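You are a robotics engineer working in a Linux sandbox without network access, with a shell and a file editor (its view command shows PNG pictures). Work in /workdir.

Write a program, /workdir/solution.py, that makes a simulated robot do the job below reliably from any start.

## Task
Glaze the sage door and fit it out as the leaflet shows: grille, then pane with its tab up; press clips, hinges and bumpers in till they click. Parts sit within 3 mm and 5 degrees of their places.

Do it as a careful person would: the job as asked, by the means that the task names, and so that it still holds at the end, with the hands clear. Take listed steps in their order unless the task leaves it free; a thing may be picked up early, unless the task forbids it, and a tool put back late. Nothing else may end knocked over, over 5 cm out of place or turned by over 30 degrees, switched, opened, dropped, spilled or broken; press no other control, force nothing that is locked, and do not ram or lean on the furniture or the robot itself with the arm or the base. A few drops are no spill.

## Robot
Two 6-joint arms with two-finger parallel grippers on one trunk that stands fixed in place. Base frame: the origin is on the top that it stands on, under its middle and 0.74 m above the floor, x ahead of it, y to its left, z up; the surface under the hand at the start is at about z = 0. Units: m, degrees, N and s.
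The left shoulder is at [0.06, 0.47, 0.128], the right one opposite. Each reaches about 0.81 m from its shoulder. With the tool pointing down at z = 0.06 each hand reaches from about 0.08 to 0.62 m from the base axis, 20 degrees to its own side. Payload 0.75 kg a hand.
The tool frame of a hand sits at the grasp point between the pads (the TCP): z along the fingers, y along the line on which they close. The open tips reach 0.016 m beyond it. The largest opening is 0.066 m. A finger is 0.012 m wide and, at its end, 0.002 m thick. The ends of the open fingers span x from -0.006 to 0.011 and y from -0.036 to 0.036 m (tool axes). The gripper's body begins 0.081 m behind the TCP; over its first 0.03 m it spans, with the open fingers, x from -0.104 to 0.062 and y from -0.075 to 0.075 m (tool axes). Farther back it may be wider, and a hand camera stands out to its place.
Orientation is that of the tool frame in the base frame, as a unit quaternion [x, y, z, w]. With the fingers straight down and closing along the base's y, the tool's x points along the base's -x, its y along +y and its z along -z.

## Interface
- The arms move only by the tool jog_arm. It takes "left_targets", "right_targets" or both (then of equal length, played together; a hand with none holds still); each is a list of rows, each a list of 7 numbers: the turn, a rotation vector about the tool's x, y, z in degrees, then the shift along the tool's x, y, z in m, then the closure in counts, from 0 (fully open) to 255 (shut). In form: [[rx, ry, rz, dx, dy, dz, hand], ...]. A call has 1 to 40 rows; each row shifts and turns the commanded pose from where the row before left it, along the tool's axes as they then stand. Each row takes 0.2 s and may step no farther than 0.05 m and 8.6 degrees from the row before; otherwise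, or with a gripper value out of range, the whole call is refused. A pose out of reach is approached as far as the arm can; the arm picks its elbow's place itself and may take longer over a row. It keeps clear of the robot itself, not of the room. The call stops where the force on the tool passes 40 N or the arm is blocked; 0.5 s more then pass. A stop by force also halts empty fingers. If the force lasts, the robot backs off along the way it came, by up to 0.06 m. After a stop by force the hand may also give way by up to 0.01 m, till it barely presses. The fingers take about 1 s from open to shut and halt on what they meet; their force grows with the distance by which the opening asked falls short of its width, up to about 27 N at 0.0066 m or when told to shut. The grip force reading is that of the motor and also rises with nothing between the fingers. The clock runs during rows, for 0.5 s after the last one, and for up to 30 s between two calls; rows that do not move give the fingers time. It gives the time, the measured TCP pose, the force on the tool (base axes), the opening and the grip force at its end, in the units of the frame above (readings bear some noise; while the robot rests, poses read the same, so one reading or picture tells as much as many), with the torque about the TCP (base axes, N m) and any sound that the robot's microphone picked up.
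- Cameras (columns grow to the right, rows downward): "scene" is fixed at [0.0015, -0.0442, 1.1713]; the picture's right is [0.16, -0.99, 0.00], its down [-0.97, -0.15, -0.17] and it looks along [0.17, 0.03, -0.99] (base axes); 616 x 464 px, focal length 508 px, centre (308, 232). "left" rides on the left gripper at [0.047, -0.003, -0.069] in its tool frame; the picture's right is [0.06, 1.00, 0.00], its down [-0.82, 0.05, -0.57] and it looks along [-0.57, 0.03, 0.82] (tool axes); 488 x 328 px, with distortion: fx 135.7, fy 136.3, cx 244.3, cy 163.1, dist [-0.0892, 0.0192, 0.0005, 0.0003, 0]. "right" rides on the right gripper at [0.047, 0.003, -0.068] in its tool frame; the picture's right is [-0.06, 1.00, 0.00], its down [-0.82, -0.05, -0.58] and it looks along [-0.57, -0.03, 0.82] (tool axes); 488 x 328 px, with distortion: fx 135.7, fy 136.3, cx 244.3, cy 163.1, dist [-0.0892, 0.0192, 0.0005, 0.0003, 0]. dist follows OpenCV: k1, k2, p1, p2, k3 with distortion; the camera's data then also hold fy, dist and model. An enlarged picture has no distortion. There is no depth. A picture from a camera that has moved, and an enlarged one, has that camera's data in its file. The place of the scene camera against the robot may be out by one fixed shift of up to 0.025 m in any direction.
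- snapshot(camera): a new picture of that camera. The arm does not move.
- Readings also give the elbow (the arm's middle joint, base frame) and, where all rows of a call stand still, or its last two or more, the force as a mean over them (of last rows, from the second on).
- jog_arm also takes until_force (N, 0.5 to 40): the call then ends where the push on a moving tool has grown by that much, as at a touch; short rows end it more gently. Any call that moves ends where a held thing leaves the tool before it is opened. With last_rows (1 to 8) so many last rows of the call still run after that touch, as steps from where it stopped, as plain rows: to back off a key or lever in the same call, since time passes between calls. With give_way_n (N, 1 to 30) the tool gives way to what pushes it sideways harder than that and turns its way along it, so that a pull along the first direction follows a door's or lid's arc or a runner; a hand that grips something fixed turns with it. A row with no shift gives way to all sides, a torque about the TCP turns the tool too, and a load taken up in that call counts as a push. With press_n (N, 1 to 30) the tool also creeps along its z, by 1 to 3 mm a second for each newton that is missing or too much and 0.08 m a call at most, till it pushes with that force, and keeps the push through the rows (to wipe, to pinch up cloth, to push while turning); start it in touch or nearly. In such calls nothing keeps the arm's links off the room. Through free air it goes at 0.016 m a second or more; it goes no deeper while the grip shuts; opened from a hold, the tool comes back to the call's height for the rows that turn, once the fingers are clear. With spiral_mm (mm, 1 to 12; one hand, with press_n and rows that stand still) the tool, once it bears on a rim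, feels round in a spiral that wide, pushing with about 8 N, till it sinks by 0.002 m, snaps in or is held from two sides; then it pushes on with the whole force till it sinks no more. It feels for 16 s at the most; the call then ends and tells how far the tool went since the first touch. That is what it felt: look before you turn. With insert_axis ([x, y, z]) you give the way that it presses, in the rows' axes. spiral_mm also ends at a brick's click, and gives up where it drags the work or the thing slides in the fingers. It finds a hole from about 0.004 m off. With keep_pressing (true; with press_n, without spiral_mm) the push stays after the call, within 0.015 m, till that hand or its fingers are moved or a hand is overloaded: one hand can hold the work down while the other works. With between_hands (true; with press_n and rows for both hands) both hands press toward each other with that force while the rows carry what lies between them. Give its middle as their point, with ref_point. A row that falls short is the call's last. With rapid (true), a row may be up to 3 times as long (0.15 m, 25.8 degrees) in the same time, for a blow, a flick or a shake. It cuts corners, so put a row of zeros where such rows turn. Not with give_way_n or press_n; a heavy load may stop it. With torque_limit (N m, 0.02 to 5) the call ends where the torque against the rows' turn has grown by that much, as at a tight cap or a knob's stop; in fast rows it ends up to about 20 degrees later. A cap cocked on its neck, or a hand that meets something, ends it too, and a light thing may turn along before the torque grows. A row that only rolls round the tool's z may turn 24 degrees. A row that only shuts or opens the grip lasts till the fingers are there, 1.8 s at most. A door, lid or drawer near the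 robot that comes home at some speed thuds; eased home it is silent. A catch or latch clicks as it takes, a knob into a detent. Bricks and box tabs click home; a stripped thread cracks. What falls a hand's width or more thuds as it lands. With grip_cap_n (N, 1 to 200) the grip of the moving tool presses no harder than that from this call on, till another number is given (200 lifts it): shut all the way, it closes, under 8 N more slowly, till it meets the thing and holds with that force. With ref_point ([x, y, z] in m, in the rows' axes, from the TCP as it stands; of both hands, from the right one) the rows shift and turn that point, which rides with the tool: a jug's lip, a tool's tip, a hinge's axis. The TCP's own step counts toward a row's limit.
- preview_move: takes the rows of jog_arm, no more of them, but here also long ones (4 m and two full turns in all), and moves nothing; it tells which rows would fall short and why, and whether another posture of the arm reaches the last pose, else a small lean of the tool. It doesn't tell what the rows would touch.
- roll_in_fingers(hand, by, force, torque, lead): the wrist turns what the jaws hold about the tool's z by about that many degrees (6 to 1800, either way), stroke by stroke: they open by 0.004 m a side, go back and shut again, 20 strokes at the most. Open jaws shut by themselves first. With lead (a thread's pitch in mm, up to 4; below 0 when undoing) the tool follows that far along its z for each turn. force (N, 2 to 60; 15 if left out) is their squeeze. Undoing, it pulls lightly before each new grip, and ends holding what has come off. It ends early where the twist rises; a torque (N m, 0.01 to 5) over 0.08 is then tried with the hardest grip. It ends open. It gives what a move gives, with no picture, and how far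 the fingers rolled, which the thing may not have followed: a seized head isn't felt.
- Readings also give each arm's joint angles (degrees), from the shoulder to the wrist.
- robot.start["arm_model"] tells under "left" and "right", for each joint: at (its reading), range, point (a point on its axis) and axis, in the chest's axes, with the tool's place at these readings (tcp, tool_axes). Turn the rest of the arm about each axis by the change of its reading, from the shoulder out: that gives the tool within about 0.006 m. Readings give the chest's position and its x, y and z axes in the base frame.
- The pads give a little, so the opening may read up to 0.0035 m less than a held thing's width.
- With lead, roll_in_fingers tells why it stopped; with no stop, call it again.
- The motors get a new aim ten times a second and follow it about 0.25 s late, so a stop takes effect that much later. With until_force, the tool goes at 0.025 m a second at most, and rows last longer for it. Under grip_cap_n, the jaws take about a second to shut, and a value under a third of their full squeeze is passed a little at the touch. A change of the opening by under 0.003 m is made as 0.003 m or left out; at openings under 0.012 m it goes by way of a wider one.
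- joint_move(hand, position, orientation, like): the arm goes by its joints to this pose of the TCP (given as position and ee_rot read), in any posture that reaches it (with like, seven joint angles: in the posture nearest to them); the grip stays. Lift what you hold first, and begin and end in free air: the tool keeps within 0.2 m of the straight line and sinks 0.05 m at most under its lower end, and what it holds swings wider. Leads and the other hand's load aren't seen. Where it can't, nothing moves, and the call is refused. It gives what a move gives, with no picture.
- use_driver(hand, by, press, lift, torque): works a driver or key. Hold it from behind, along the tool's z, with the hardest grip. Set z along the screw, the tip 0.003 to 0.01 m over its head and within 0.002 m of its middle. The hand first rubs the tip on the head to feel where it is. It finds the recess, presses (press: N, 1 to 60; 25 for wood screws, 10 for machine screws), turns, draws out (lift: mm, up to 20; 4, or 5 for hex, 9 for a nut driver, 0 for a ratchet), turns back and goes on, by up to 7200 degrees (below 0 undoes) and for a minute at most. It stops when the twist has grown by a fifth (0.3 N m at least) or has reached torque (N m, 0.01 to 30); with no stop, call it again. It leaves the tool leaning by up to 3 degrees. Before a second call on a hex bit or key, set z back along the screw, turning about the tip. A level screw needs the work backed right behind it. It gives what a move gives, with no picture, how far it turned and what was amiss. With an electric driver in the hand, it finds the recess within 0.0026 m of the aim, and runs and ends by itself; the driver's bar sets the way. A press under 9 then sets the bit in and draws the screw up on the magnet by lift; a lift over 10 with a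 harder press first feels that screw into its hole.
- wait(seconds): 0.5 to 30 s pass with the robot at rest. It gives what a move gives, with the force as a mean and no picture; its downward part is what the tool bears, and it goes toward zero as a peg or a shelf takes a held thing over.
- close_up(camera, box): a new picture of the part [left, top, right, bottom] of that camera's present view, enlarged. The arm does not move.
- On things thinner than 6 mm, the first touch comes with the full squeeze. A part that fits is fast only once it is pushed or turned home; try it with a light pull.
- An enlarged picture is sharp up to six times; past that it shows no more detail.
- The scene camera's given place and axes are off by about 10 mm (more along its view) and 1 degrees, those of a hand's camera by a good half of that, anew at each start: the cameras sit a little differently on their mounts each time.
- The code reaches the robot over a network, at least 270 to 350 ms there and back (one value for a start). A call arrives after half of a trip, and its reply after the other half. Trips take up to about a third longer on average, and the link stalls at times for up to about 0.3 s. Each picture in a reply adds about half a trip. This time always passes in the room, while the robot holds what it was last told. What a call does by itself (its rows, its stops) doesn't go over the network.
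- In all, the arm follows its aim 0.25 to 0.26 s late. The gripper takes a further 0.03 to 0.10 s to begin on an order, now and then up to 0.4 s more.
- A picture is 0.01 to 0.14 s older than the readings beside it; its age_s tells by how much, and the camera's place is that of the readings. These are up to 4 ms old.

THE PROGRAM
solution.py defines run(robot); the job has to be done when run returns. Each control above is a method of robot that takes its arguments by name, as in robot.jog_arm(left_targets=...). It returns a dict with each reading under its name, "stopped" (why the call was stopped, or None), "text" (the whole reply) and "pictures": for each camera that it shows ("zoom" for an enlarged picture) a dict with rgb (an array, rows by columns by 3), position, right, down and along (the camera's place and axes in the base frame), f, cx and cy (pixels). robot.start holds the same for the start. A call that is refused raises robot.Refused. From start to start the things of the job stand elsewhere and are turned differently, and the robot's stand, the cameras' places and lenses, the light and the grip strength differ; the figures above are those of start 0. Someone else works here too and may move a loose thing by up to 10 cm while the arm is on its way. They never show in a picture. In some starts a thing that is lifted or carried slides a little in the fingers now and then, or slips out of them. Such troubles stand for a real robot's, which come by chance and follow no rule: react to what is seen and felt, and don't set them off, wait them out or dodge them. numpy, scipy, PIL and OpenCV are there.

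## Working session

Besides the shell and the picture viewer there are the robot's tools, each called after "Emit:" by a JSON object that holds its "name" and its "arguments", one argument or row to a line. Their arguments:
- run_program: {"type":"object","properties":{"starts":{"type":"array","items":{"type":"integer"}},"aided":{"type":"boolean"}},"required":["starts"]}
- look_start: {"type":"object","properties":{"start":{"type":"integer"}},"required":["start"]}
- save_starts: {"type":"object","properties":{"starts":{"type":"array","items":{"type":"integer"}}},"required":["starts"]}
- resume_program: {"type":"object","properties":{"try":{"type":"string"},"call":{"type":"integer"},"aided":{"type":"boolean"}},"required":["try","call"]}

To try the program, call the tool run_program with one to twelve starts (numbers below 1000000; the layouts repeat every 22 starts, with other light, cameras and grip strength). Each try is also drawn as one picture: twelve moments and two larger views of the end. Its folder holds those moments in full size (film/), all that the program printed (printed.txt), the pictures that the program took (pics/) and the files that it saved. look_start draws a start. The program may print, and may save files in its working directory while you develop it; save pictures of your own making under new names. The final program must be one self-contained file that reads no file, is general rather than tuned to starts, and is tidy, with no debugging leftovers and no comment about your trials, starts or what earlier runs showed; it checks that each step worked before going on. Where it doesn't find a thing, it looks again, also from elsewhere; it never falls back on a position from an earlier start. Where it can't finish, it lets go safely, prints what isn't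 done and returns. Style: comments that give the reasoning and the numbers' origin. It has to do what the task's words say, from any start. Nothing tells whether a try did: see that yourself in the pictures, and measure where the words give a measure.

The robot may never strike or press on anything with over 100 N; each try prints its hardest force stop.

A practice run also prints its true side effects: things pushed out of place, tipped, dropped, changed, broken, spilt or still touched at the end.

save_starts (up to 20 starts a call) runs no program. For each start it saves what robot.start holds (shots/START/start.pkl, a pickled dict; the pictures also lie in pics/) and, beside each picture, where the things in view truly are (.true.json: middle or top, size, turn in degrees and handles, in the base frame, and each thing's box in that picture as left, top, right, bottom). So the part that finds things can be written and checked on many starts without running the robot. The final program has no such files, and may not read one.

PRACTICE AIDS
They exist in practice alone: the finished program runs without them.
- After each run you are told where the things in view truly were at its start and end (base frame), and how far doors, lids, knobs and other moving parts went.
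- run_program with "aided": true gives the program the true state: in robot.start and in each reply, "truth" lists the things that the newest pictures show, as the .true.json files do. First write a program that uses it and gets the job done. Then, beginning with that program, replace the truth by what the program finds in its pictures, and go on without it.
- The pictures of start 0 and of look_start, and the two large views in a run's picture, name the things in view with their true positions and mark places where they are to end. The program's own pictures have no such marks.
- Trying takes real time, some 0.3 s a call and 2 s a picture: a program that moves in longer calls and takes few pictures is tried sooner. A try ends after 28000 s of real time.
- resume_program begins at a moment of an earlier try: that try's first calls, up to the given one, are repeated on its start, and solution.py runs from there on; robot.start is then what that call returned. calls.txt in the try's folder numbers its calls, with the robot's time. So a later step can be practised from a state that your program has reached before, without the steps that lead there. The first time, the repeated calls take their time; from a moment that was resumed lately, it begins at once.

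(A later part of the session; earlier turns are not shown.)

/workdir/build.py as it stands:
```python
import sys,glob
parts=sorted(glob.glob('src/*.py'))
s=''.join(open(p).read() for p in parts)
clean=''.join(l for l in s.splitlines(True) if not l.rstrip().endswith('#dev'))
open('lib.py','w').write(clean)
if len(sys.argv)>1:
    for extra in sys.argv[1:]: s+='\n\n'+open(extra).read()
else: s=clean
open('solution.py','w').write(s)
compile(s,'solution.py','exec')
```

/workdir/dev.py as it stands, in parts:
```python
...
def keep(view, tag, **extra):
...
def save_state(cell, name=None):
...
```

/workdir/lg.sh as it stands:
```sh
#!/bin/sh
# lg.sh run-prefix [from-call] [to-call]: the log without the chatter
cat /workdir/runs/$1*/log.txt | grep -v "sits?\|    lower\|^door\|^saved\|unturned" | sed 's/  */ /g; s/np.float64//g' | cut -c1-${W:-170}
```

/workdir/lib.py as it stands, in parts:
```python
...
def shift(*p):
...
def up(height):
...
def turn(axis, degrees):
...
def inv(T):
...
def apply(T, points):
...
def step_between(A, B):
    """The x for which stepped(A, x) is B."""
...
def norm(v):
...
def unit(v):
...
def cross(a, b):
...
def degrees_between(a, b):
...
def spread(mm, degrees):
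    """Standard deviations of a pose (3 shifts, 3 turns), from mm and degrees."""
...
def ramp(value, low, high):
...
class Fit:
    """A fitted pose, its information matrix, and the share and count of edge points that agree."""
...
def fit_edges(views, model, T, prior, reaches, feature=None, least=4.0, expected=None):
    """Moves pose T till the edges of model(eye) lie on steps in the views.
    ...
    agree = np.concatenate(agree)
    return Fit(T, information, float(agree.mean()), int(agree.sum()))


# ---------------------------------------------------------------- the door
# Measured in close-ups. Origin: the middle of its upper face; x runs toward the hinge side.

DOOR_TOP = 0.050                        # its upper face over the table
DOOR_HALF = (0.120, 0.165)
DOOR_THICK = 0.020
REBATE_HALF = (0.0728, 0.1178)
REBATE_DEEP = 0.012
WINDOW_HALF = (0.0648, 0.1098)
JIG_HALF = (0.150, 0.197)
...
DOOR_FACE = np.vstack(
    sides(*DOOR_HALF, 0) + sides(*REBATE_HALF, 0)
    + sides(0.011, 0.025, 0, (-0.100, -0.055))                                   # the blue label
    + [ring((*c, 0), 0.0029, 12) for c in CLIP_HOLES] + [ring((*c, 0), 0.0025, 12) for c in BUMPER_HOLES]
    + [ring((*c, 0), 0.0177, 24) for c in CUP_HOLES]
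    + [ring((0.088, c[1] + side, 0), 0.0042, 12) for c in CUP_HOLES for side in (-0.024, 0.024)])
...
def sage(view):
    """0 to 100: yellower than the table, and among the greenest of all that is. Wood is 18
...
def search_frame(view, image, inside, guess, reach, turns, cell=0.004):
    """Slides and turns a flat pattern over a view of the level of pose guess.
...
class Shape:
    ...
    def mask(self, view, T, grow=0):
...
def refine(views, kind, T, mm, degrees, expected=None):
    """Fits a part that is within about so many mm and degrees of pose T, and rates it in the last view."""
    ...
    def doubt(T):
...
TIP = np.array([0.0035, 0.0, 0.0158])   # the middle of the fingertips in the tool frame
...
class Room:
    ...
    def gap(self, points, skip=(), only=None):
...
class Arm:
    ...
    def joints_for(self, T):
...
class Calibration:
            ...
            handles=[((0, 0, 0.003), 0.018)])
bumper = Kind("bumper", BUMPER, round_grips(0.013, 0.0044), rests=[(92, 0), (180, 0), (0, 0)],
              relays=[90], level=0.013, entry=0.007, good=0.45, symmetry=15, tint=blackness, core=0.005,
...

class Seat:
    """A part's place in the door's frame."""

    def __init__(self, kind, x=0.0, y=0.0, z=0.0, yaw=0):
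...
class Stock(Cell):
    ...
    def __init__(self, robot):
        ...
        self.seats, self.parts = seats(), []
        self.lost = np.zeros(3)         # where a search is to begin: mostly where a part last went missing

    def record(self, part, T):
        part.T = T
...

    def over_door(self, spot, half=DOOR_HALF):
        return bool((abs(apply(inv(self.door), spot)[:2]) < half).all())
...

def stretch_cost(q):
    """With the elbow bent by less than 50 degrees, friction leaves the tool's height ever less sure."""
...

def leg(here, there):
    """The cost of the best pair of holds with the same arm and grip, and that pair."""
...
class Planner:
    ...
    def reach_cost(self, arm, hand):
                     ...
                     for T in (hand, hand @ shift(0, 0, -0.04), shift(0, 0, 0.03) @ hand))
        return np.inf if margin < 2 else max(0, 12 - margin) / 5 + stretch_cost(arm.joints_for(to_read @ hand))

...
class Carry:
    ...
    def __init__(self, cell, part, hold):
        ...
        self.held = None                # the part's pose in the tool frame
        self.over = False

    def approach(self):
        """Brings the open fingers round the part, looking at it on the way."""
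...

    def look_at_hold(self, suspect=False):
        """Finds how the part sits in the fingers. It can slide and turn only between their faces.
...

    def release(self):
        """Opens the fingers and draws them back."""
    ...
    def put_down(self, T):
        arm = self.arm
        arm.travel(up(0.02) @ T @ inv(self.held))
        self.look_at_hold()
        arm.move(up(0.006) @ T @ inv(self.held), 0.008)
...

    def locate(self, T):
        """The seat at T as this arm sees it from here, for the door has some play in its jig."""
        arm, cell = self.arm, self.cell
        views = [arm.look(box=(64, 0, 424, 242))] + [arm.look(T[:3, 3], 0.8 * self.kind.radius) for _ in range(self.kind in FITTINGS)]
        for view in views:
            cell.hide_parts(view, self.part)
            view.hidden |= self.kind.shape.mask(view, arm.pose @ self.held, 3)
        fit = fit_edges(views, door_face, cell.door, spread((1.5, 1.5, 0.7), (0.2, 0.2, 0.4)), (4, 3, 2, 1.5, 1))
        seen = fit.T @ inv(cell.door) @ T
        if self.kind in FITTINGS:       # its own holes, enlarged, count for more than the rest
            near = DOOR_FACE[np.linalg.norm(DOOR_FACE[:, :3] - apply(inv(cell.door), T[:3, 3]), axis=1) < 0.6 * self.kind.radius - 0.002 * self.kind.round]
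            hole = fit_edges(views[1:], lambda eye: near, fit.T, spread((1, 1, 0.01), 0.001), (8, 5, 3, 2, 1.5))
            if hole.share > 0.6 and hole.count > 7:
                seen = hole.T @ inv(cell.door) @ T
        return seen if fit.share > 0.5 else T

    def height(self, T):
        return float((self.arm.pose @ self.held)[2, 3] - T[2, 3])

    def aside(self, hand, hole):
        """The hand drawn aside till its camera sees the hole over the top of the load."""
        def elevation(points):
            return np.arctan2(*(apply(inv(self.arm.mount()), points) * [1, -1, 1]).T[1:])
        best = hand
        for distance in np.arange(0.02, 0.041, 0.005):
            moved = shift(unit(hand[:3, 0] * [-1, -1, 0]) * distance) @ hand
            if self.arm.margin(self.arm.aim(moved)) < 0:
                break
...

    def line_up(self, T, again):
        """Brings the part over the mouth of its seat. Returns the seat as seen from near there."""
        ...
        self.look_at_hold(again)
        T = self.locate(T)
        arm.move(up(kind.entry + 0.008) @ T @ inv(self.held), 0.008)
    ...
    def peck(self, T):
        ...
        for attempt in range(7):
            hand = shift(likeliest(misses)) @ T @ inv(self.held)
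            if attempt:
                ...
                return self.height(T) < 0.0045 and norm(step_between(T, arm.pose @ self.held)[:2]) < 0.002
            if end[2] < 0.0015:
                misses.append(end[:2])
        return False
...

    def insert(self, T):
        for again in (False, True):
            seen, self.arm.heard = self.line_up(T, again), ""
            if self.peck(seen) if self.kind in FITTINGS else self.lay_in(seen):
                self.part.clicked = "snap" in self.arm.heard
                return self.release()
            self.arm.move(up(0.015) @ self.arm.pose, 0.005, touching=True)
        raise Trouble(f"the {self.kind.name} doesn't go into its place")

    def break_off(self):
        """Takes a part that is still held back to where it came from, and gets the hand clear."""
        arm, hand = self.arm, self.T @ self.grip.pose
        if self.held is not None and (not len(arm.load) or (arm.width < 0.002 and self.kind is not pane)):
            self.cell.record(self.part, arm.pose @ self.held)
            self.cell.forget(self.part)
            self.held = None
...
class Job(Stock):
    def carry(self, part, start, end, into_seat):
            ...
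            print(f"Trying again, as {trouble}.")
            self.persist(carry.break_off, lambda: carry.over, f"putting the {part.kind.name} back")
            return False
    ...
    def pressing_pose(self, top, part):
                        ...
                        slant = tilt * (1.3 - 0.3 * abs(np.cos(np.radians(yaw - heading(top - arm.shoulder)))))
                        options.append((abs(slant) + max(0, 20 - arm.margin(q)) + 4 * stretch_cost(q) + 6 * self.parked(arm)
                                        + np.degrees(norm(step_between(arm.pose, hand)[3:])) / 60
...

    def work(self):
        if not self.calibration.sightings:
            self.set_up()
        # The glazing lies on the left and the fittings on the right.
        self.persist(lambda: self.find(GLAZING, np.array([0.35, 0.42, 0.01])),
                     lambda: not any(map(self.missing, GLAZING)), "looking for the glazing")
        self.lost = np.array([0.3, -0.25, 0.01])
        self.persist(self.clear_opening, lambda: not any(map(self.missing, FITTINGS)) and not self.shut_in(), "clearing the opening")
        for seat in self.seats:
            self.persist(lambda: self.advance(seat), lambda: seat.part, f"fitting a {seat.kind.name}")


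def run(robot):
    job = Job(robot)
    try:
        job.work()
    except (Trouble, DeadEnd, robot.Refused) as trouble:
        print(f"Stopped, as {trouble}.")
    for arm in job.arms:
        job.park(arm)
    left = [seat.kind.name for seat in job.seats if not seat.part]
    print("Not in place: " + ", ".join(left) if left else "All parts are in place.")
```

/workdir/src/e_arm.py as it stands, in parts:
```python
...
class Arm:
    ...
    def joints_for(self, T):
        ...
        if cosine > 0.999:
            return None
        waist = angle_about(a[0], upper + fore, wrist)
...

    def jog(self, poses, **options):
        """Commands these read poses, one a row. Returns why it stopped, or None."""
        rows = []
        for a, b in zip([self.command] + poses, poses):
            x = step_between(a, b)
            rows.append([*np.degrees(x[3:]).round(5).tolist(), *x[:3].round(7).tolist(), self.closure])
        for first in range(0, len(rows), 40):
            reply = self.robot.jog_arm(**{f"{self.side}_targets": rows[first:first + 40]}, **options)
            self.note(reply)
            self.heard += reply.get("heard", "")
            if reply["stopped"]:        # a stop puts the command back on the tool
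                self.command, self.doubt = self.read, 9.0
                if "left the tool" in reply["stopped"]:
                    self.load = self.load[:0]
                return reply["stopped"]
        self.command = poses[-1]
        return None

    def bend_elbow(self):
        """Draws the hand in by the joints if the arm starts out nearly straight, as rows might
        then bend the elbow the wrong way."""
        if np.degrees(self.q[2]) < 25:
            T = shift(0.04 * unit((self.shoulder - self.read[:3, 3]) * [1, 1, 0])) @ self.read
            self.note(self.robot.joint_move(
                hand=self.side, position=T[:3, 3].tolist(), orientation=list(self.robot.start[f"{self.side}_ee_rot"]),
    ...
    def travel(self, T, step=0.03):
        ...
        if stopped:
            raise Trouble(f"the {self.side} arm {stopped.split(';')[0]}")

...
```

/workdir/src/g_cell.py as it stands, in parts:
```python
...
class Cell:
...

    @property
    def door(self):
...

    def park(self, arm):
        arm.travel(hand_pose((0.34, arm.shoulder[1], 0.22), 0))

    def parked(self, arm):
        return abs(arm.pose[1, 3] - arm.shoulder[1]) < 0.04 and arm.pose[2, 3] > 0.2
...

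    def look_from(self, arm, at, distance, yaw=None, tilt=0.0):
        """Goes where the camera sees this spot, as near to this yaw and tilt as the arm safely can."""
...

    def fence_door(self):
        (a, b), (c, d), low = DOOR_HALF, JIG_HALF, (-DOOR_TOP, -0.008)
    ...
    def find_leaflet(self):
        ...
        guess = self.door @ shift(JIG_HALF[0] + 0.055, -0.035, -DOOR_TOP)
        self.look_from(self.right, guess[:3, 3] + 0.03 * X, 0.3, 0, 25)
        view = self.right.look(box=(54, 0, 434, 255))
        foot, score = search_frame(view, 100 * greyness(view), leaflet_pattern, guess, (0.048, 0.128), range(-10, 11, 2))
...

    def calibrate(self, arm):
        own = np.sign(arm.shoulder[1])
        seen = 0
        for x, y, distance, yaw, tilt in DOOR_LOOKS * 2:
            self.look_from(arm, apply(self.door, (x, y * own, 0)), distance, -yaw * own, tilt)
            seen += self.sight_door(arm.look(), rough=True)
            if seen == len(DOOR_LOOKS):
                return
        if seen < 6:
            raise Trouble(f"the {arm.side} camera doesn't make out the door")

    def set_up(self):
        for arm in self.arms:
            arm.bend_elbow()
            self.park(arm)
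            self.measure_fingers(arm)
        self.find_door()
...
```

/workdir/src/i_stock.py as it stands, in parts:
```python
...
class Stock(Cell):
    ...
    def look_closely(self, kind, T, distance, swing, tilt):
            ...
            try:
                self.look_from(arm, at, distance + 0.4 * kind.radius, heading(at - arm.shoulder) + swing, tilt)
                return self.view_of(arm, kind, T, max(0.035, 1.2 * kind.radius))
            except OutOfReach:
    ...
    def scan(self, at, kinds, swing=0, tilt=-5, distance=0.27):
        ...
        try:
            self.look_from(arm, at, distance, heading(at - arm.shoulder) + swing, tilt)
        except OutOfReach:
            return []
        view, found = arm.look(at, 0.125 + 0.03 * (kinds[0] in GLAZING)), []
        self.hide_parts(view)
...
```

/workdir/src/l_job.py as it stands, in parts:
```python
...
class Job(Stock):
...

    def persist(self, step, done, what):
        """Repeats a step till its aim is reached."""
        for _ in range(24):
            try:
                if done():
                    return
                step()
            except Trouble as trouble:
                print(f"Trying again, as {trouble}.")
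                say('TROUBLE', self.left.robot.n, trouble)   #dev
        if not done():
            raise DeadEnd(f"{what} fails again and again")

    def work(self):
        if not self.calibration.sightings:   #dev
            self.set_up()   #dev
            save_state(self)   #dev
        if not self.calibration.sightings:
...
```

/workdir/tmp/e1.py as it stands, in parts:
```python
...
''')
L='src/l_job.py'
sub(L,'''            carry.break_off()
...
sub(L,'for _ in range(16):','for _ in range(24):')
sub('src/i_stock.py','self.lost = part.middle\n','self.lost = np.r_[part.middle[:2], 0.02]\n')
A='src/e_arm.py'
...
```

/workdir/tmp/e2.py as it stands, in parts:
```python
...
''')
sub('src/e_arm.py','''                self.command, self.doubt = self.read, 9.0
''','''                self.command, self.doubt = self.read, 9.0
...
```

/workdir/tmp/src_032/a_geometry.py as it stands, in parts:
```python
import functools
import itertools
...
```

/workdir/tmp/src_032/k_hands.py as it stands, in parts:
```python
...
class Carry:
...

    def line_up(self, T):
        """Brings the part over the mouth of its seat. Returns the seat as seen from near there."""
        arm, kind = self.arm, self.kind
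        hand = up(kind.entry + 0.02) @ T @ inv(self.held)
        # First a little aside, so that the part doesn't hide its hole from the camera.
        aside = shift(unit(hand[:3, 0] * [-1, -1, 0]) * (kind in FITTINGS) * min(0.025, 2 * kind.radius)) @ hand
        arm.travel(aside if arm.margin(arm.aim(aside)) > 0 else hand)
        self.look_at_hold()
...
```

```bash
cd /workdir && sed -n '127,131p;146,149p;164,168p' runs/033_start88/mycalls.txt | cut -c1-420; W=150 ./lg.sh 033_start88 | awk '/TROUBLE 167/{p=NR} {a[NR]=$0} END{for(i=p;i<p+22;i++) print a[i]}'; grep -c "left the tool" runs/03[23]*/mycalls.txt | tr '\n' ' '; for f in runs/033*/mycalls.txt; do grep -o "w=0.013[0-9]* g=[0-9.]*" $f | head -2 | tail -1; done | tr '\n' ' '
```

```text
127 jog_arm {'left_targets': 1} t=306.1 p=[0.4304, 0.3243, 0.0371] F=[1.4, -0.3, 0.1] w=0.013 g=32.8 stop=None {'left_mean force': [0.91, 0.06, 0.37], 'right_mean force': [0.78, 0.14, -0.37], "left joints allow a turn about the tool's z of": [180.0, -160.0]}
128 jog_arm {'left_targets': 6} t=307.9 p=[0.43, 0.3246, 0.0655] F=[-0.1, 0.2, -1.9] w=0.0 g=25.8 stop=stopped in row 6 (left hand): the held thing left the tool; the commanded pose is now the measured one {"left joints allow a turn about the tool's z of": [180.0, -160.0], 'stopped in row 6 (left hand)': 'the held thing left the tool; the commanded pose is now the measured one', 'text': ["left joints allow a turn abo
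129 jog_arm {'left_targets': 1} t=309.4 p=[0.4293, 0.3248, 0.0653] F=[-1.2, 1.8, 0.0] w=0.034 g=0.1 stop=None {'left_mean force': [-0.85, 0.49, -0.33], 'right_mean force': [0.92, -0.01, 1.05], "left joints allow a turn about the tool's z of": [180.0, -160.0]}
130 jog_arm {'left_targets': 8} t=311.9 p=[0.4283, 0.3251, 0.1023] F=[0.0, -0.2, -2.2] w=0.034 g=0.0 stop=None {"left joints allow a turn about the tool's z of": [180.0, -160.0]}
131 jog_arm {'left_targets': 11} t=314.9 p=[0.4728, 0.308, 0.3001] F=[4.8, -1.7, 3.4] w=0.034 g=0.0 stop=None {"left joints allow a turn about the tool's z of": [170.0, -170.0]}
146 jog_arm {'left_targets': 1} t=339.7 p=[0.4297, 0.3262, 0.0368] F=[-0.8, 1.6, 0.0] w=0.013 g=33.4 stop=None {'left_mean force': [-1.45, 0.61, -0.09], 'right_mean force': [0.08, -0.02, 0.17], "left joints allow a turn about the tool's z of": [180.0, -160.0]}
147 jog_arm {'left_targets': 6} t=341.6 p=[0.4285, 0.3263, 0.0646] F=[0.1, -0.3, -1.6] w=0.0 g=25.4 stop=stopped in row 6 (left hand): the held thing left the tool; the commanded pose is now the measured one {"left joints allow a turn about the tool's z of": [180.0, -160.0], 'stopped in row 6 (left hand)': 'the held thing left the tool; the commanded pose is now the measured one', 'text': ["left joints allow a turn a
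148 jog_arm {'left_targets': 1} t=343.2 p=[0.4294, 0.3266, 0.0646] F=[1.9, -0.3, -0.1] w=0.034 g=0.1 stop=None {'left_mean force': [1.86, -0.51, 0.66], 'right_mean force': [0.19, 0.15, 0.32], "left joints allow a turn about the tool's z of": [180.0, -160.0]}
149 jog_arm {'left_targets': 7} t=345.5 p=[0.4286, 0.3273, 0.1006] F=[0.2, -0.8, -1.3] w=0.034 g=0.1 stop=None {"left joints allow a turn about the tool's z of": [180.0, -160.0]}
164 jog_arm {'left_targets': 1} t=372.0 p=[0.4286, 0.3242, 0.038] F=[2.3, -1.0, 1.3] w=0.013 g=33.1 stop=None {'left_mean force': [1.28, -0.43, 0.41], 'right_mean force': [-0.01, -0.02, -0.06], "left joints allow a turn about the tool's z of": [180.0, -160.0]}
165 jog_arm {'left_targets': 6} t=374.1 p=[0.4287, 0.3241, 0.0647] F=[-0.1, 0.3, -2.1] w=0.013 g=32.9 stop=None {"left joints allow a turn about the tool's z of": [180.0, -160.0]}
166 close_up {'camera': 'left', 'box': [17, 0, 464, 300]} 
167 jog_arm {'left_targets': 21} t=380.5 p=[0.3589, 0.0291, 0.0909] F=[2.1, -2.5, 1.3] w=0.0 g=25.3 stop=stopped in row 17 (left hand): the held thing left the tool; the commanded pose is now the measured one {"left joints allow a turn about the tool's z of": [310.0, -40.0], 'stopped in row 17 (left hand)': 'the held thing left the tool; the commanded pose is now the measured one', 'text': ["left joints allow a turn 
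168 jog_arm {'left_targets': 1} t=382.4 p=[0.359, 0.0289, 0.09] F=[2.8, -3.8, 1.2] w=0.034 g=0.1 stop=None {'left_mean force': [2.56, -3.65, 1.08], 'right_mean force': [0.12, -0.07, 0.03], "left joints allow a turn about the tool's z of": [310.0, -40.0]}
TROUBLE 167 the left arm stopped in row 17 (left hand): the held thing left the tool
scan 171 [0.36 0.02 0.02] [('grille', (0.87), 386, 62, 58), ('grille', (0.68), 386, 62, 58)]
 examine grille 173 0.889 0.889 [386.7 62.1 58.5 67.2 0.1 -28.6]
 examine grille 175 0.853 0.853 [386.6 61.6 58.5 67.3 0.3 -53.9]
 examined grille [(0.89, 0.85), (0.85, 0.89)] [386.6 61.9 58.5 67.3 0.2 -46.6]
LEG grille left 175 costs 0.000 0.000 [386.6 61.9 58.5 67.3 0.2 -46.6] tilts [0, 0] w 0.014 to [335.1 -7.2 45. 89.8 0. 0. ] True
 approach 177 0.967 0.967 [-0.19 0.11 -0.23 -0.23 0.06 0. ]
 approach 179 0.925 0.925 [ 0.32 -0.12 0.05 0.02 -0.05 -0.01]
 round it 183 [-0.11 0.34 0.29 -0.05 0.03 0.07] [ 1. -0.9 0.4]
 gripped 184 13.000 [-0.35 0.55 0.29 -0.08 -0.13 0.01]
 in hand 186 0.892 0.892 [-0.52 0.47 -0.18 -0.01 -0. -0.01] w 13.000
 in hand 188 0.895 0.895 [-0.01 0.05 -0.14 -0.13 0.07 -0.08] w 13.000
 door 189 0.917 77 [ 0. -0.25 -0.02]
 lined up 191 [-0.2 -0.1 13.76 -0.09 -0.1 0.1 ]
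 laid 194 [-0.71 -0.46 -0.19 -0.25 0.39 0.07]
 in 194 [-0.71 -0.46 -0.19 -0.25 0.39 0.07]
 examine grille 198 0.850 0.850 [335.5 -7.8 45.3 89.7 0.3 10.7]
 examine grille 200 0.878 0.878 [335.5 -8.2 44.9 89.8 0.1 -6.5]
 examined grille [(0.85, 0.87), (0.88, 0.85)] [335.5 -8. 45.1 89.7 0.2 8. ]
SEAT pane [0. 0.]
LEG pane left 200 costs 0.000 0.000 [469.6 492.6 24.7 -13.6 0.2 -54.3] tilts [0, 0] w 0.002 to [335.1 -7.2 49. 89.8 0. 0. ] True
 approach 202 0.981 0.981 [-0.06 0.17 0.44 -0.17 0.15 0.01]
runs/032_start66/mycalls.txt:0 runs/032_start67/mycalls.txt:1 runs/032_start68/mycalls.txt:1 runs/032_start69/mycalls.txt:1 runs/032_start70/mycalls.txt:0 runs/032_start71/mycalls.txt:0 runs/032_start72/mycalls.txt:0 runs/032_start73/mycalls.txt:1 runs/032_start74/mycalls.txt:0 runs/032_start75/mycalls.txt:2 runs/032_start76/mycalls.txt:0 runs/032_start77/mycalls.txt:0 runs/033_start78/mycalls.txt:0 runs/033_start79/mycalls.txt:1 runs/033_start80/mycalls.txt:1 runs/033_start81/mycalls.txt:0 runs/033_start82/mycalls.txt:0 runs/033_start83/mycalls.txt:0 runs/033_start84/mycalls.txt:0 runs/033_start85/mycalls.txt:0 runs/033_start86/mycalls.txt:0 runs/033_start87/mycalls.txt:0 runs/033_start88/mycalls.txt:4 runs/033_start92/mycalls.txt:1 w=0.013 g=33.7 w=0.013 g=33.2 w=0.0131 g=31.9 w=0.013 g=30.8 w=0.013 g=31.6 w=0.013 g=32.0 w=0.013 g=32.9 w=0.013 g=27.9 w=0.013 g=33.4 
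```

```bash
cd /workdir && python3 show.py 4 0.8 'runs/033_start82/v311*' 'runs/033_start82/v324*' 'runs/033_start82/v338*' 'runs/033_start82/v360*' 'runs/033_start87/v470*' 'runs/033_start87/v483*' 'runs/033_start85/v270*' 'runs/033_start85/v550*' 'runs/033_start88/v166*' 'runs/033_start88/v17[0-9]*'
```

```text
(no output)
```

View /workdir/tmp/a.png

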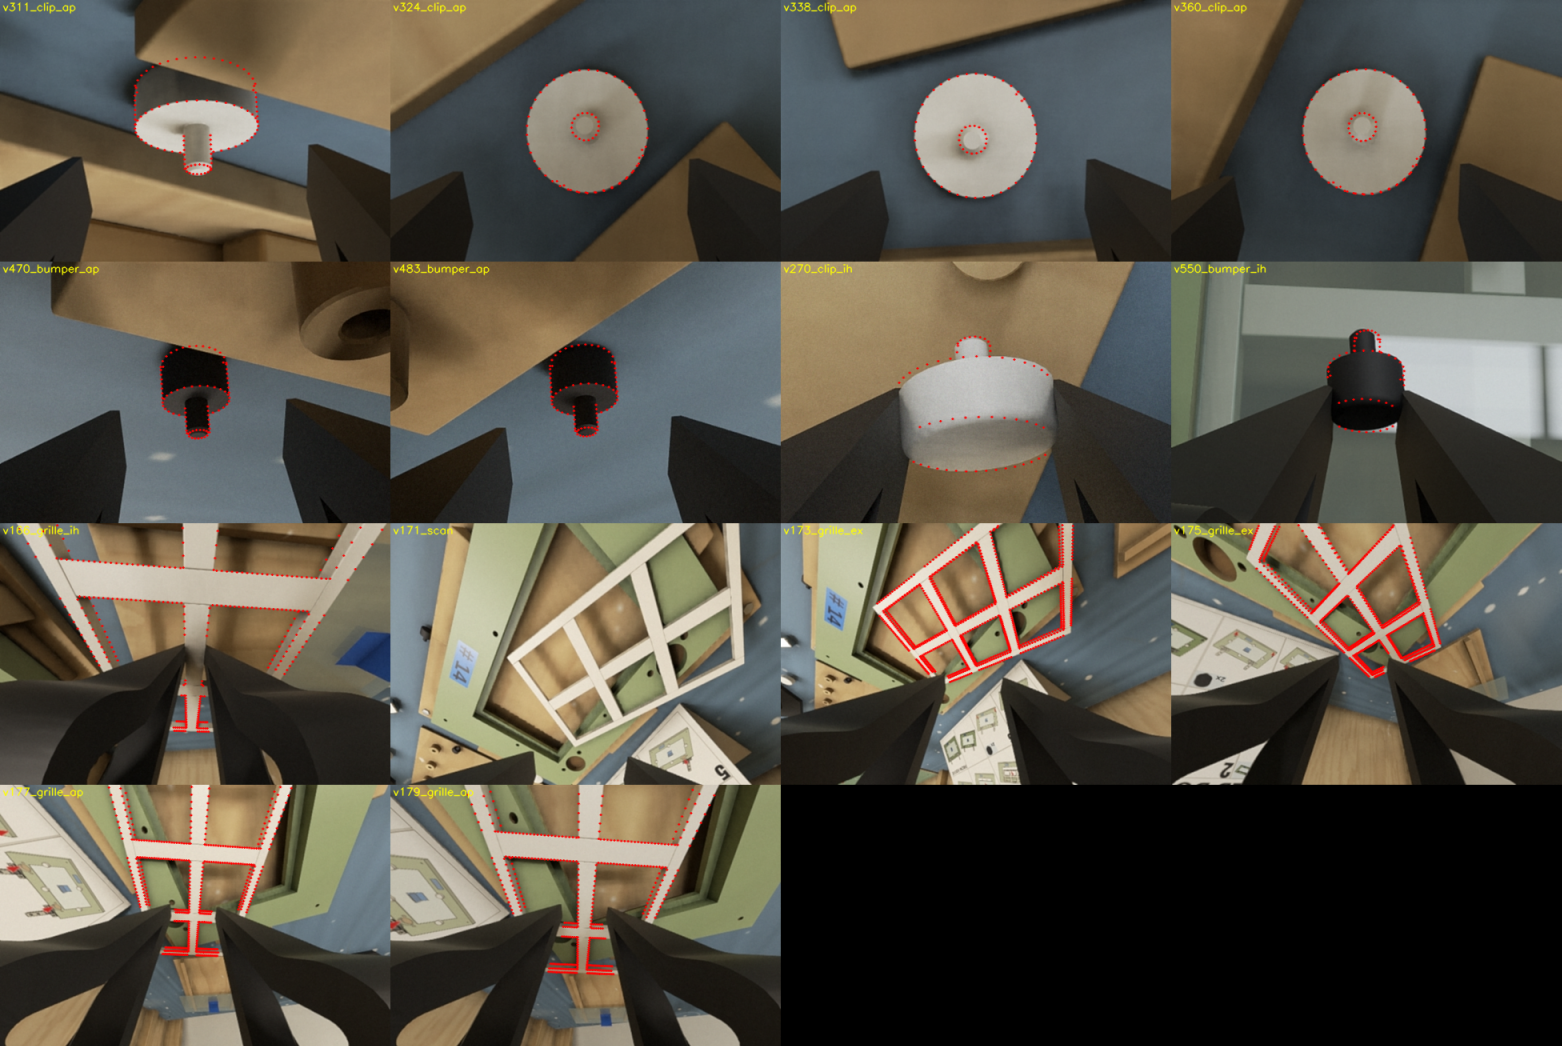

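```bash
cd /workdir && python3 build.py && cat > tmp/t_ih2.py <<'E'
import glob,re,time
from vw import *
from multiprocessing import Pool
def look(view,kind,T,roll,suspect=False):
        held=inv(view.tool)@T
        sight, pivot = unit(view.camera[:3, 3] - T[:3, 3]), shift(apply(inv(held), TIP - 0.003 * Z))
        def best(pitches, degrees):
            fits = []
            for pitch, slide in itertools.product(pitches, (0, -0.003, 0.003, -0.006, 0.006)):
                start = shift(slide * unit(cross(T[:3, 1], sight))) @ T @ pivot @ turn(Y, pitch) @ inv(pivot)
                fit = refine([view], kind, start, (3, 0.4+0.05*roll, 3), degrees)
                fits.append((fit.share - 0.003 * abs(pitch) - 8 * abs(slide), fit))
            return max(fits, key=lambda item: item[0])[1]
        fit = best(range(-18, 19, 3 + 3 * kind.round), (roll, 4, 0.5)); s=fit.share
        if kind.round:
            unturned = best([0], (roll,0.01,0.01))
            if unturned.share > fit.share - (0.3 if abs(sight @ T[:3, 2]) > 0.7 and not suspect else 0.15): fit = unturned
        return fit,s
names=dict(clip='glazing clip',bumper='stem bumper',hinge='press-in hinge',grille='glazing grille',pane='acrylic pane')
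def one(f):
    v=load(f); kind=globals()[f.split('_')[-2]]; T=v.d['prior']
    c=min((x for x in v.d['truth'] if x['name']==names[kind.name]),key=lambda x:norm(np.array(x['centre'])-T[:3,3]))
    row=[f[13:-7],c['tilt']]
    for roll in (0.5,4):
        fit,s=look(v,kind,T,roll); x=D6(T,fit.T); row+=[s,degrees_between(fit.T[:3,2],Z)-c['tilt'],x[3]]
    return row
def D6(A,B): x=step_between(A,B); return np.r_[x[:3]*1e3,np.degrees(x[3:])]
if __name__=='__main__':
    F=sorted(glob.glob('runs/033_start*/v*_clip_ih.pkl')+glob.glob('runs/033_start*/v*_bumper_ih.pkl'))
    R=Pool(2).map(one,F); A=np.array([r[2:] for r in R])
    print(len(R),'share',A[:,0].mean(),A[:,3].mean(),'low',(A[:,0]<.55).sum(),(A[:,3]<.55).sum(),'tilt err',np.abs(A[:,1]).mean(),np.abs(A[:,4]).mean())
    for r in R:
        if abs(r[7])>2.5 or r[5]<.55 or abs(r[6])>4: print(r[0],r[1],' | %.2f err %.1f roll %.1f | %.2f err %.1f roll %.1f'%tuple(r[2:]))
E
time python3 tmp/t_ih2.py
```

```text
222 share 0.7594697020077749 0.7816499716207792 low 26 16 tilt err 0.7053019682720364 0.6685817390343394
t79/v431_bumper 2  | 0.39 err -0.8 roll 0.2 | 0.44 err -0.6 roll 0.8
t79/v453_bumper 2  | 0.49 err -0.5 roll -0.0 | 0.49 err -0.5 roll -0.0
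t79/v484_bumper 0  | 0.37 err 0.3 roll 0.1 | 0.40 err 0.3 roll 0.2
t79/v587_bumper 1  | 0.49 err -0.5 roll 0.1 | 0.50 err 0.6 roll -1.5
t79/v619_bumper 0  | 0.46 err 0.1 roll 0.0 | 0.48 err 0.2 roll -0.0
t79/v702_bumper 1  | 0.42 err -0.8 roll -0.0 | 0.44 err -0.7 roll -0.2
t79/v757_bumper 2  | 0.41 err -1.8 roll 0.0 | 0.47 err -1.6 roll 0.3
t79/v779_bumper 1  | 0.41 err -0.2 roll 0.1 | 0.43 err 0.3 roll 0.8
t80/v279_clip 1  | 0.77 err 0.0 roll -0.1 | 0.77 err 0.9 roll 2.9
t80/v311_clip 5  | 0.53 err -4.3 roll 0.1 | 0.81 err -0.2 roll -2.6
t80/v465_bumper 2  | 0.39 err -0.8 roll 0.1 | 0.44 err -0.3 roll 1.5
t80/v487_bumper 1  | 0.47 err 0.4 roll -0.2 | 0.48 err 0.8 roll -1.1
t80/v514_bumper 0  | 0.51 err 0.4 roll 0.1 | 0.53 err 0.2 roll 0.6
t80/v566_bumper 2  | 0.48 err -0.7 roll 0.1 | 0.52 err -0.7 roll 0.3
t80/v588_bumper 1  | 0.39 err 0.2 roll 0.1 | 0.43 err 0.2 roll 0.2
t80/v610_bumper 2  | 0.41 err -0.7 roll -0.1 | 0.40 err -0.2 roll -0.8
t80/v655_bumper 1  | 0.51 err 0.2 roll 0.0 | 0.48 err 0.2 roll 0.2
t81/v216_clip 4  | 0.45 err -3.2 roll -0.2 | 0.81 err 0.0 roll -3.5
t81/v218_clip 4  | 0.43 err -3.1 roll -0.4 | 0.85 err -0.2 roll -3.4
t81/v283_clip 41  | 0.51 err 0.1 roll 0.2 | 0.80 err -0.4 roll 2.7
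t81/v285_clip 3  | 0.48 err -2.6 roll 0.2 | 0.76 err -0.3 roll 2.7
t82/v252_clip 0  | 0.73 err 0.5 roll -0.0 | 0.79 err 3.9 roll -4.2
t83/v245_clip 4  | 0.38 err -2.8 roll -0.2 | 0.65 err 0.4 roll -4.0
t85/v163_bumper 97  | 0.70 err -4.9 roll 0.0 | 0.67 err -4.9 roll 0.3
t85/v165_bumper 97  | 0.73 err -4.9 roll 0.0 | 0.73 err -4.9 roll -0.2
t85/v270_clip 41  | 0.43 err 0.1 roll -0.2 | 0.76 err 0.2 roll -4.3
t85/v357_clip 1  | 0.77 err -0.7 roll 0.1 | 0.74 err 2.7 roll 3.4
t85/v550_bumper 88  | 0.34 err 4.0 roll -0.0 | 0.77 err -1.7 roll -5.8
t87/v510_bumper 93  | 0.59 err -0.7 roll -0.0 | 0.54 err -0.7 roll -0.4
t87/v537_bumper 87  | 0.79 err 4.5 roll 0.0 | 0.92 err 4.5 roll 0.8
real	3m2.582s
user	6m0.682s
sys	0m0.091s
```

```bash
cd /workdir
python3 - <<'E'
import sys; sys.path.insert(0,'tmp')
from ed import *
# ---- arm: long rows are split, falling short counts as a stop
between('src/e_arm.py','    def jog(self, poses, **options):','    def bend_elbow','''    def jog(self, poses, **options):
        """Commands these read poses, one a row as far as its limits allow. Returns why it stopped, or None."""
        way = [self.command]
        for T in poses:
            x = step_between(way[-1], T)
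            count = int(max(norm(x[:3]) / 0.049, np.degrees(norm(x[3:])) / 8.5)) + 1
            way += [stepped(way[-1], x * (k + 1) / count) for k in range(count)]
        rows = [[*np.degrees(x[3:]).round(5).tolist(), *x[:3].round(7).tolist(), self.closure]
                for x in map(step_between, way, way[1:])]
        for first in range(0, len(rows), 40):
            reply = self.robot.jog_arm(**{f"{self.side}_targets": rows[first:first + 40]}, **options)
            self.note(reply)
            self.heard += reply.get("heard", "")
            self.command, stopped = way[min(first + 40, len(rows))], reply["stopped"]
            if "out of reach" in reply["text"] and norm(self.command[:3, 3] - self.read[:3, 3]) > 0.015:
                stopped = "it fell short"
            if stopped:                 # a stop puts the command back on the tool
                self.command, self.doubt = self.read, 9.0
                if "left the tool" in stopped:
                    self.load = self.load[:0]
                return stopped.split(";")[0].split(": ")[-1]
        return None

''')
sub('src/e_arm.py','''raise Trouble(f"the {self.side} arm {stopped.split(';')[0]}")''','''raise Trouble(f"the {self.side} arm stopped on its way ({stopped})")''')
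# ---- cell
between('src/g_cell.py','    def park(self, arm):','    def parked','''    def persist(self, step, done, what):
        """Repeats a step till its aim is reached."""
        for _ in range(24):
            try:
                if done():
                    return
                step()
            except Trouble as trouble:
                print(f"Trying again, as {trouble}.")
                say('TROUBLE', self.left.robot.n, trouble)   #dev
        if not done():
            raise DeadEnd(f"{what} fails again and again")

    def park(self, arm, ahead=0.34):
        arm.travel(hand_pose((ahead, arm.shoulder[1], 0.22), 0))

''')
between('src/g_cell.py','    def look_from(','    def fence_door','''    def look_from(self, arm, at, distance, yaw, tilt=0.0):
        """Goes where the camera sees this spot, as near to this yaw and tilt as the arm safely can.
        Returns whether there is such a place."""
        changes = [(a, b) for a in range(-180, 180, 20) for b in range(-40, 41, 10)]
        for a, b in sorted(changes, key=lambda change: abs(change[0]) / 5 + abs(change[1])):
            T = viewpoint(at, distance, yaw + a, tilt + b)
            q = arm.aim(T)
            sight = at + np.outer(np.arange(0.014, 0.07, 0.004), unit((T @ arm.mount())[:3, 3] - at))
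            if arm.margin(q) > 3 and arm.clear_at(q) and self.room.gap(sight, only=["door"]) > 0.003:
                with contextlib.suppress(OutOfReach):
                    self.use(arm).travel(T)
                    return True
        return False

    def measure_fingers(self, arm):
        """Finds how the camera sits to the fingers, from pictures of them at three openings."""
        seen = 0
        for ahead in (0.34, 0.27, 0.41):
            self.park(arm, ahead)
            for width, box in ((0.034, (199, 110, 289, 170)), (0.012, (203, 112, 285, 167)), (OPEN, (174, 100, 314, 194))):
                arm.grip(width)
                view = arm.look(box=box)
                fit = fit_fingers(view)
                if fit.share > 0.6:
                    self.calibration.add(view, fit, fingers=True)
                    seen += 1
            if seen > 1:
                return
        raise DeadEnd(f"the {arm.side} camera doesn't show its fingers")

    def find_door(self):
        for arm, y, yaw in ((self.left, 0.08, -30), (self.right, -0.08, 30), (self.left, 0.2, -70), (self.right, -0.2, 70)):
            if self.look_from(arm, np.array([0.3, y, DOOR_TOP]), 0.2, yaw):
                view = arm.look(box=(64, 0, 424, 242))
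                T, score = search_frame(view, sage(view), door_pattern, shift(0.32, 0, DOOR_TOP), (0.12, 0.25), range(-24, 25, 4))
                if score > 0.35:
                    self.calibration.door = T
                    self.fence_door()
                    # The leaflet stands at least 16 mm behind the jig, somewhere along it.
                    return self.fence_leaflet(T @ shift(JIG_HALF[0] + 0.016, -0.04, -DOOR_TOP), 0.31)
        raise DeadEnd("the door is not to be seen")

''')
sub('src/g_cell.py','''        self.look_from(self.right, guess[:3, 3] + 0.03 * X, 0.3, 0, 25)
''','''        if not self.look_from(self.right, guess[:3, 3] + 0.03 * X, 0.3, 0, 25):
            return
''')
between('src/g_cell.py','    def calibrate(self, arm):',None,'''    def calibrate(self, arm):
        own = np.sign(arm.shoulder[1])
        seen = 0
        for x, y, distance, yaw, tilt in DOOR_LOOKS * 2:
            if seen < len(DOOR_LOOKS) and self.look_from(arm, apply(self.door, (x, y * own, 0)), distance, -yaw * own, tilt):
                seen += self.sight_door(arm.look(), rough=True)
        if seen < 6:
            raise DeadEnd(f"the {arm.side} camera doesn't make out the door")

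    def set_up(self):
        steps = [functools.partial(step, arm) for step in (Arm.bend_elbow, self.measure_fingers) for arm in self.arms]
        steps += [self.find_door, *[functools.partial(self.calibrate, arm) for arm in self.arms], self.find_leaflet]
        while steps:
            count = len(steps)
            self.persist(lambda: (steps[0](), steps.pop(0)), lambda: len(steps) < count, "setting up")
''')
sub('src/a_geometry.py','import functools','import contextlib\nimport functools')
between('src/i_stock.py','''            try:
                self.look_from(arm, at, distance + 0.4''','        return None','''            if self.look_from(arm, at, distance + 0.4 * kind.radius, heading(at - arm.shoulder) + swing, tilt):
                return self.view_of(arm, kind, T, max(0.035, 1.2 * kind.radius))
''')
between('src/i_stock.py','''        try:
            self.look_from(arm, at, distance, heading''','        view, found =','''        if not self.look_from(arm, at, distance, heading(at - arm.shoulder) + swing, tilt):
            return []
''')
between('src/l_job.py','    def persist(','    def work(','')
E
grep -n "failed\|failure_cost" src/*.py
```

```text
src/h_parts.py:103:        self.failed = []                # tool poses in which the fingers did not get it, or get it home
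src/h_parts.py:109:    def failure_cost(self, hand):
src/h_parts.py:113:                               - (norm(apply(hand, TIP) - apply(T, TIP)) / 0.015) ** 2) for T in self.failed)
src/j_plan.py:72:                cost += self.part.failure_cost(hands[k])
src/k_hands.py:40:            self.part.failed.append(self.T @ grip.pose)
src/k_hands.py:69:            self.part.failed.append(self.T @ grip.pose)
src/l_job.py:56:                                        + part.failure_cost(hand), arm, hand))
src/l_job.py:78:        part.failed.append(hand)
```

```bash
cd /workdir && python3 - <<'E'
import sys; sys.path.insert(0,'tmp')
from ed import *
between('src/g_cell.py','    def persist(','    def park(','''    def persist(self, what, step, *arguments, until=None):
        """Repeats a step till it runs without trouble, or till the given test says that it is done."""
        for _ in range(24):
            try:
                if not (until and until()):
                    step(*arguments)
                if not until or until():
                    return
            except Trouble as trouble:
                print(f"Trying again, as {trouble}.")
                say('TROUBLE', self.left.robot.n, trouble)   #dev
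        raise DeadEnd(f"{what} fails again and again")

''')
between('src/g_cell.py','    def set_up(self):',None,'''    def set_up(self):
        for arm in self.arms:
            arm.bend_elbow()
            self.persist("measuring the fingers", self.measure_fingers, arm)
        self.persist("finding the door", self.find_door)
        for arm in self.arms:
            self.persist("calibrating", self.calibrate, arm)
        self.persist("finding the leaflet", self.find_leaflet)
''')
# ---- failures are remembered by the cell
between('src/h_parts.py','        self.failed = []','    @property','\n')
between('src/h_parts.py','\n    def failure_cost(self, hand):','\n\nclass Seat','')
sub('src/i_stock.py','''where a part last went missing
''','''where a part last went missing
        self.failures = []              # tool poses in which the fingers did not get a part, or not get it home
''')
sub('src/i_stock.py','''    def over_door(self''','''    def failure_cost(self, hand):
        """High for a tool pose whose fingers come down as they did in a failure."""
        return sum(12 * np.exp(-(degrees_between(hand[:3, 1] * np.sign(hand[:3, 1] @ T[:3, 1]), T[:3, 1]) / 35) ** 2
                               - (degrees_between(hand[:3, 2], T[:3, 2]) / 50) ** 2
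                               - (norm(apply(hand, TIP) - apply(T, TIP)) / 0.015) ** 2)
                   for T in self.failures if norm(T[:3, 3] - hand[:3, 3]) < 0.05)

    def over_door(self''')
sub('src/j_plan.py','self.part.failure_cost(hands[k])','self.cell.failure_cost(hands[k])')
sub('src/k_hands.py','self.part.failed.append(self.T @ grip.pose)','self.cell.failures.append(self.T @ grip.pose)',0)
sub('src/l_job.py','part.failure_cost(hand)','self.failure_cost(hand)')
sub('src/l_job.py','        part.failed.append(hand)\n','        if not clicked:\n            self.failures.append(hand)\n')
sub('src/h_parts.py','rests=[(92, 0), (180, 0), (0, 0)]','rests=[(92, 0), (57, 0), (180, 0), (0, 0)]')
# ---- stretched and leaning
between('src/j_plan.py','def stretch_cost(q):','def leg(','''def stretch_cost(q, tilt):
    """As the elbow straightens, friction leaves the tool's place ever less sure, the more so if it leans."""
    elbow = np.degrees(q[2])
    return (max(0, 50 - elbow) / 10) ** 2 + ramp(elbow, 65, 45) * (tilt / 25) ** 2


''')
sub('src/j_plan.py','''        return np.inf if margin < 2 else max(0, 12 - margin) / 5 + stretch_cost(arm.joints_for(to_read @ hand))''','''        if margin < 2:
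            return np.inf
        return max(0, 12 - margin) / 5 + stretch_cost(arm.joints_for(to_read @ hand), degrees_between(hand[:3, 2], -Z))''')
sub('src/l_job.py','4 * stretch_cost(q)','4 * stretch_cost(q, 0)')
# ---- look at the hold
between('src/k_hands.py','    def look_at_hold(','    def release(','''    def look_at_hold(self, doubtful=True):
        """Finds how the part sits in the fingers. It can slide and turn between their faces, and
        a round one can be caught some degrees askew.

        A round part counts as unturned unless that fits clearly worse. Seen end on, its turn
        hardly shows, so that takes more proof. A poor fit may come from a background of the
        part's own colour; it is passed over unless the hold is in doubt."""
        arm, kind = self.arm, self.kind
        if not self.gripping() or not len(arm.load):
            raise Trouble(f"the {kind.name} has slipped")
        if self.grip.makeshift:
            return
        T = arm.pose @ self.held
        view = arm.look(apply(T, kind.middle), max(0.02, 0.9 * kind.radius))
        sight, pivot = unit(view.camera[:3, 3] - T[:3, 3]), shift(apply(inv(self.held), TIP - 0.003 * Z))

        def best(pitches, degrees):
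            fits = []
            for pitch, slide in itertools.product(pitches, (0, -0.003, 0.003, -0.006, 0.006)):
                start = shift(slide * unit(cross(T[:3, 1], sight))) @ T @ pivot @ turn(Y, pitch) @ inv(pivot)
                fit = refine([view], kind, start, (3, 0.5, 3), degrees)
                fits.append((fit.share - 0.003 * abs(pitch) - 8 * abs(slide), fit))
            return max(fits, key=lambda item: item[0])[1]
        fit = best(range(-18, 19, 6), (4, 4, 0.5)) if kind.round else best(range(-18, 19, 3), (0.5, 4, 0.5))
        say('  in hand', arm.robot.n, fit.merit, fit.share, D6(T, fit.T), 'w', arm.width * 1e3); keep(view, kind.name + '_ih', T=fit.T, prior=T)   #dev
        if fit.share < (0.55 if kind.round else 0.45):
            if doubtful:
                raise Trouble(f"the {kind.name} isn't in the fingers as it was")
            return
        if kind.round:
            end_on = abs(sight @ T[:3, 2]) > 0.7 and not self.missed
            for degrees, proof in (((4, 0.01, 0.01), 0.3 if end_on else 0.15), (0.01, 0.15)):
                plainer = best([0], degrees)
                say('    unturned', plainer.merit, plainer.share, D6(T, plainer.T))   #dev
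                fit = plainer if plainer.share > fit.share - proof else fit
        self.held = inv(arm.pose) @ fit.T
        arm.load = apply(self.held, kind.body.points[::5])

''')
sub('src/k_hands.py','''        self.over = False

''','''        self.missed = False             # whether a try at the seat has failed
        self.over = False

''')
sub('src/k_hands.py','''        arm.travel(up(0.02) @ T @ inv(self.held))
        self.look_at_hold()''','''        arm.travel(up(0.02) @ T @ inv(self.held))
        self.look_at_hold(doubtful=False)''')
# ---- locate
between('src/k_hands.py','    def locate(self, T):','    def height(','''    def locate(self, T):
        """The seat at T as this arm sees it from here. The door has some play in its jig, and
        with the arm stretched out the calibration can be 3 mm off."""
        arm, cell, kind = self.arm, self.cell, self.kind
        views = [arm.look(box=(64, 0, 424, 242))]
        if kind in FITTINGS:
            views.append(arm.look(T[:3, 3], 0.8 * kind.radius))
        for view in views:
            cell.hide_parts(view, self.part)
            view.hidden |= kind.shape.mask(view, arm.pose @ self.held, 3)
        seat, prior = inv(cell.door) @ T, spread((2, 2, 0.7), (0.2, 0.2, 0.4))

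        def whole(start):
            rough = fit_edges(views[:1], door_face, start, prior, (4, 3, 2), expected=cell.door)
            return fit_edges(views, door_face, rough.T, prior, (4, 3, 2, 1.5, 1), expected=cell.door)
        fit = best_near(whole, cell.door)
        door = fit.T if fit.share > 0.5 else cell.door
        say('  door', arm.robot.n, fit.share, fit.count, ((fit.T @ seat)[:3, 3] - T[:3, 3]) * 1e3)   #dev
        if kind in FITTINGS:            # the seat's own holes, enlarged, count for more than the rest
            rims = DOOR_FACE[np.linalg.norm(DOOR_FACE[:, :3] - seat[:3, 3], axis=1) < (0.003 if kind.round else 0.032)]
            holes = best_near(lambda start: fit_edges(views[1:], lambda eye: rims, start, spread((1, 1, 0.01), 0.001), (8, 5, 3, 2, 1.5)), door)
            if holes.share > 0.6 and holes.count > 7:
                door = holes.T
            say('  hole', holes.share, holes.count, ((door @ seat)[:3, 3] - T[:3, 3]) * 1e3); keep(views[1], 'door', T=holes.T, prior=cell.door, seat=seat, wide=(views[0].raw, views[0].f, views[0].centre, views[0].hidden))   #dev
        return door @ seat

''')
sub('src/b_fit.py','''    return Fit(T, information, float(agree.mean()), int(agree.sum()))
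''','''    return Fit(T, information, float(agree.mean()), int(agree.sum()))


def best_near(fit_from, T):
    """The fit that starts from pose T, unless it is poor and one from 2 mm aside is clearly better."""
    first = fit_from(T)
    if first.share > 0.8:
        return first
    others = [fit_from(T @ turn(Z, a) @ shift(0.002, 0, 0) @ turn(Z, -a)) for a in range(0, 360, 45)]
    return max(first, *others, key=lambda fit: fit.share + 0.1 * (fit is first))
''')
between('src/k_hands.py','    def line_up(self, T, again):','        T = self.locate(T)','''    def line_up(self, T):
        """Brings the part over the mouth of its seat. Returns the seat as seen from near there."""
        arm, kind = self.arm, self.kind
        hand = up(kind.entry + 0.02) @ T @ inv(self.held)
        arm.travel(self.aside(hand, T[:3, 3]) if kind in FITTINGS else hand)
        self.look_at_hold(doubtful=self.missed or kind in GLAZING)
''')
sub('src/k_hands.py','''            hand = shift(likeliest(misses)) @ T @ inv(self.held)''','''            aim = likeliest(misses)
            hand = shift(aim) @ T @ inv(self.held)''')
sub('src/k_hands.py','''            if end[2] < 0.0015:
                misses.append(end[:2])''','''            if end[2] < 0.0015:         # a leaning hand gives way, and slides the stem from where it was aimed
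                misses += list(np.linspace(end, aim, 1 + int(norm((end - aim)[:2]) / 0.0009))[:, :2])''')
between('src/k_hands.py','    def insert(self, T):','    def break_off','''    def insert(self, T):
        arm = self.arm
        for _ in range(2):
            seen, arm.heard = self.line_up(T), ""
            if self.peck(seen) if self.kind in FITTINGS else self.lay_in(seen):
                say('  in', arm.robot.n, D6(seen, arm.pose @ self.held))   #dev
                self.part.clicked = "snap" in arm.heard
                return self.release()
            if not self.missed and len(arm.load) and self.kind in FITTINGS:
                self.cell.failures.append(T @ self.grip.pose)
            self.missed = True
            arm.move(up(0.015) @ arm.pose, 0.005, touching=True)
        raise Trouble(f"the {self.kind.name} doesn't go into its place")

''')
E
python3 - <<'E'
import sys; sys.path.insert(0,'/workdir/tmp')
from ed import *
sub('src/l_job.py','''self.persist(carry.break_off, lambda: carry.over, f"putting the {part.kind.name} back")''','''self.persist(f"putting the {part.kind.name} back", carry.break_off, until=lambda: carry.over)''')
between('src/l_job.py','    def work(self):',None,'''    def work(self):
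        if not self.calibration.sightings:   #dev
            self.set_up(); save_state(self)   #dev
        if 0:   #dev
            pass   #dev
        # The glazing lies on the left and the fittings on the right.
        self.persist("looking for the glazing", self.find, GLAZING, np.array([0.35, 0.42, 0.01]))
        self.lost = np.array([0.3, -0.25, 0.01])
        self.persist("clearing the opening", self.clear_opening,
                     until=lambda: not any(map(self.missing, FITTINGS)) and not self.shut_in())
        for seat in self.seats:
            say('SEAT', seat.kind.name, seat.T[:2, 3] * 1e3); save_state(self)   #dev
            self.persist(f"fitting a {seat.kind.name}", self.advance, seat, until=lambda: seat.part)

    def stand_clear(self, arm):
        """Sets down whatever the arm still holds right where it is, and parks the arm."""
        if len(arm.load):
            T = arm.pose
            while self.room.gap(apply(T, arm.shape())) > 0.001:
                T = up(-0.001) @ T
            arm.move(T, 0.004, touching=True, until_force=10)
            arm.grip(arm.width + 0.012)
            arm.load = arm.load[:0]
        self.park(arm)


def run(robot):
    job = Job(robot)
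    try:
        job.set_up()
        job.work()
    except (DeadEnd, robot.Refused) as reason:
        print(f"Stopped, as {reason}.")
    finally:
        for arm in job.arms:
            with contextlib.suppress(DeadEnd, robot.Refused):
                job.persist("standing clear", job.stand_clear, arm)
        left = [seat.kind.name for seat in job.seats if not seat.part]
        print("Not in place: " + ", ".join(left) + "." if left else "All parts are in place.")
''')
sub('src/l_job.py','''        if 0:   #dev
            pass   #dev
''','')
E
cd /workdir; python3 build.py; grep -n "rims\|0.6 \* self.kind.radius" src/k_hands.py | head -3; python3 -c "
from lib import *
for k in FITTINGS: print(k.name, k.radius, 0.6*k.radius-0.002*k.round)"
```

```text
162:            rims = DOOR_FACE[np.linalg.norm(DOOR_FACE[:, :3] - seat[:3, 3], axis=1) < (0.003 if kind.round else 0.032)]
163:            holes = best_near(lambda start: fit_edges(views[1:], lambda eye: rims, start, spread((1, 1, 0.01), 0.001), (8, 5, 3, 2, 1.5)), door)
clip 0.014452969205998688 0.0066717815235992125
hinge 0.05242090951041113 0.03145254570624668
bumper 0.009730981542247207 0.0038385889253483236
```

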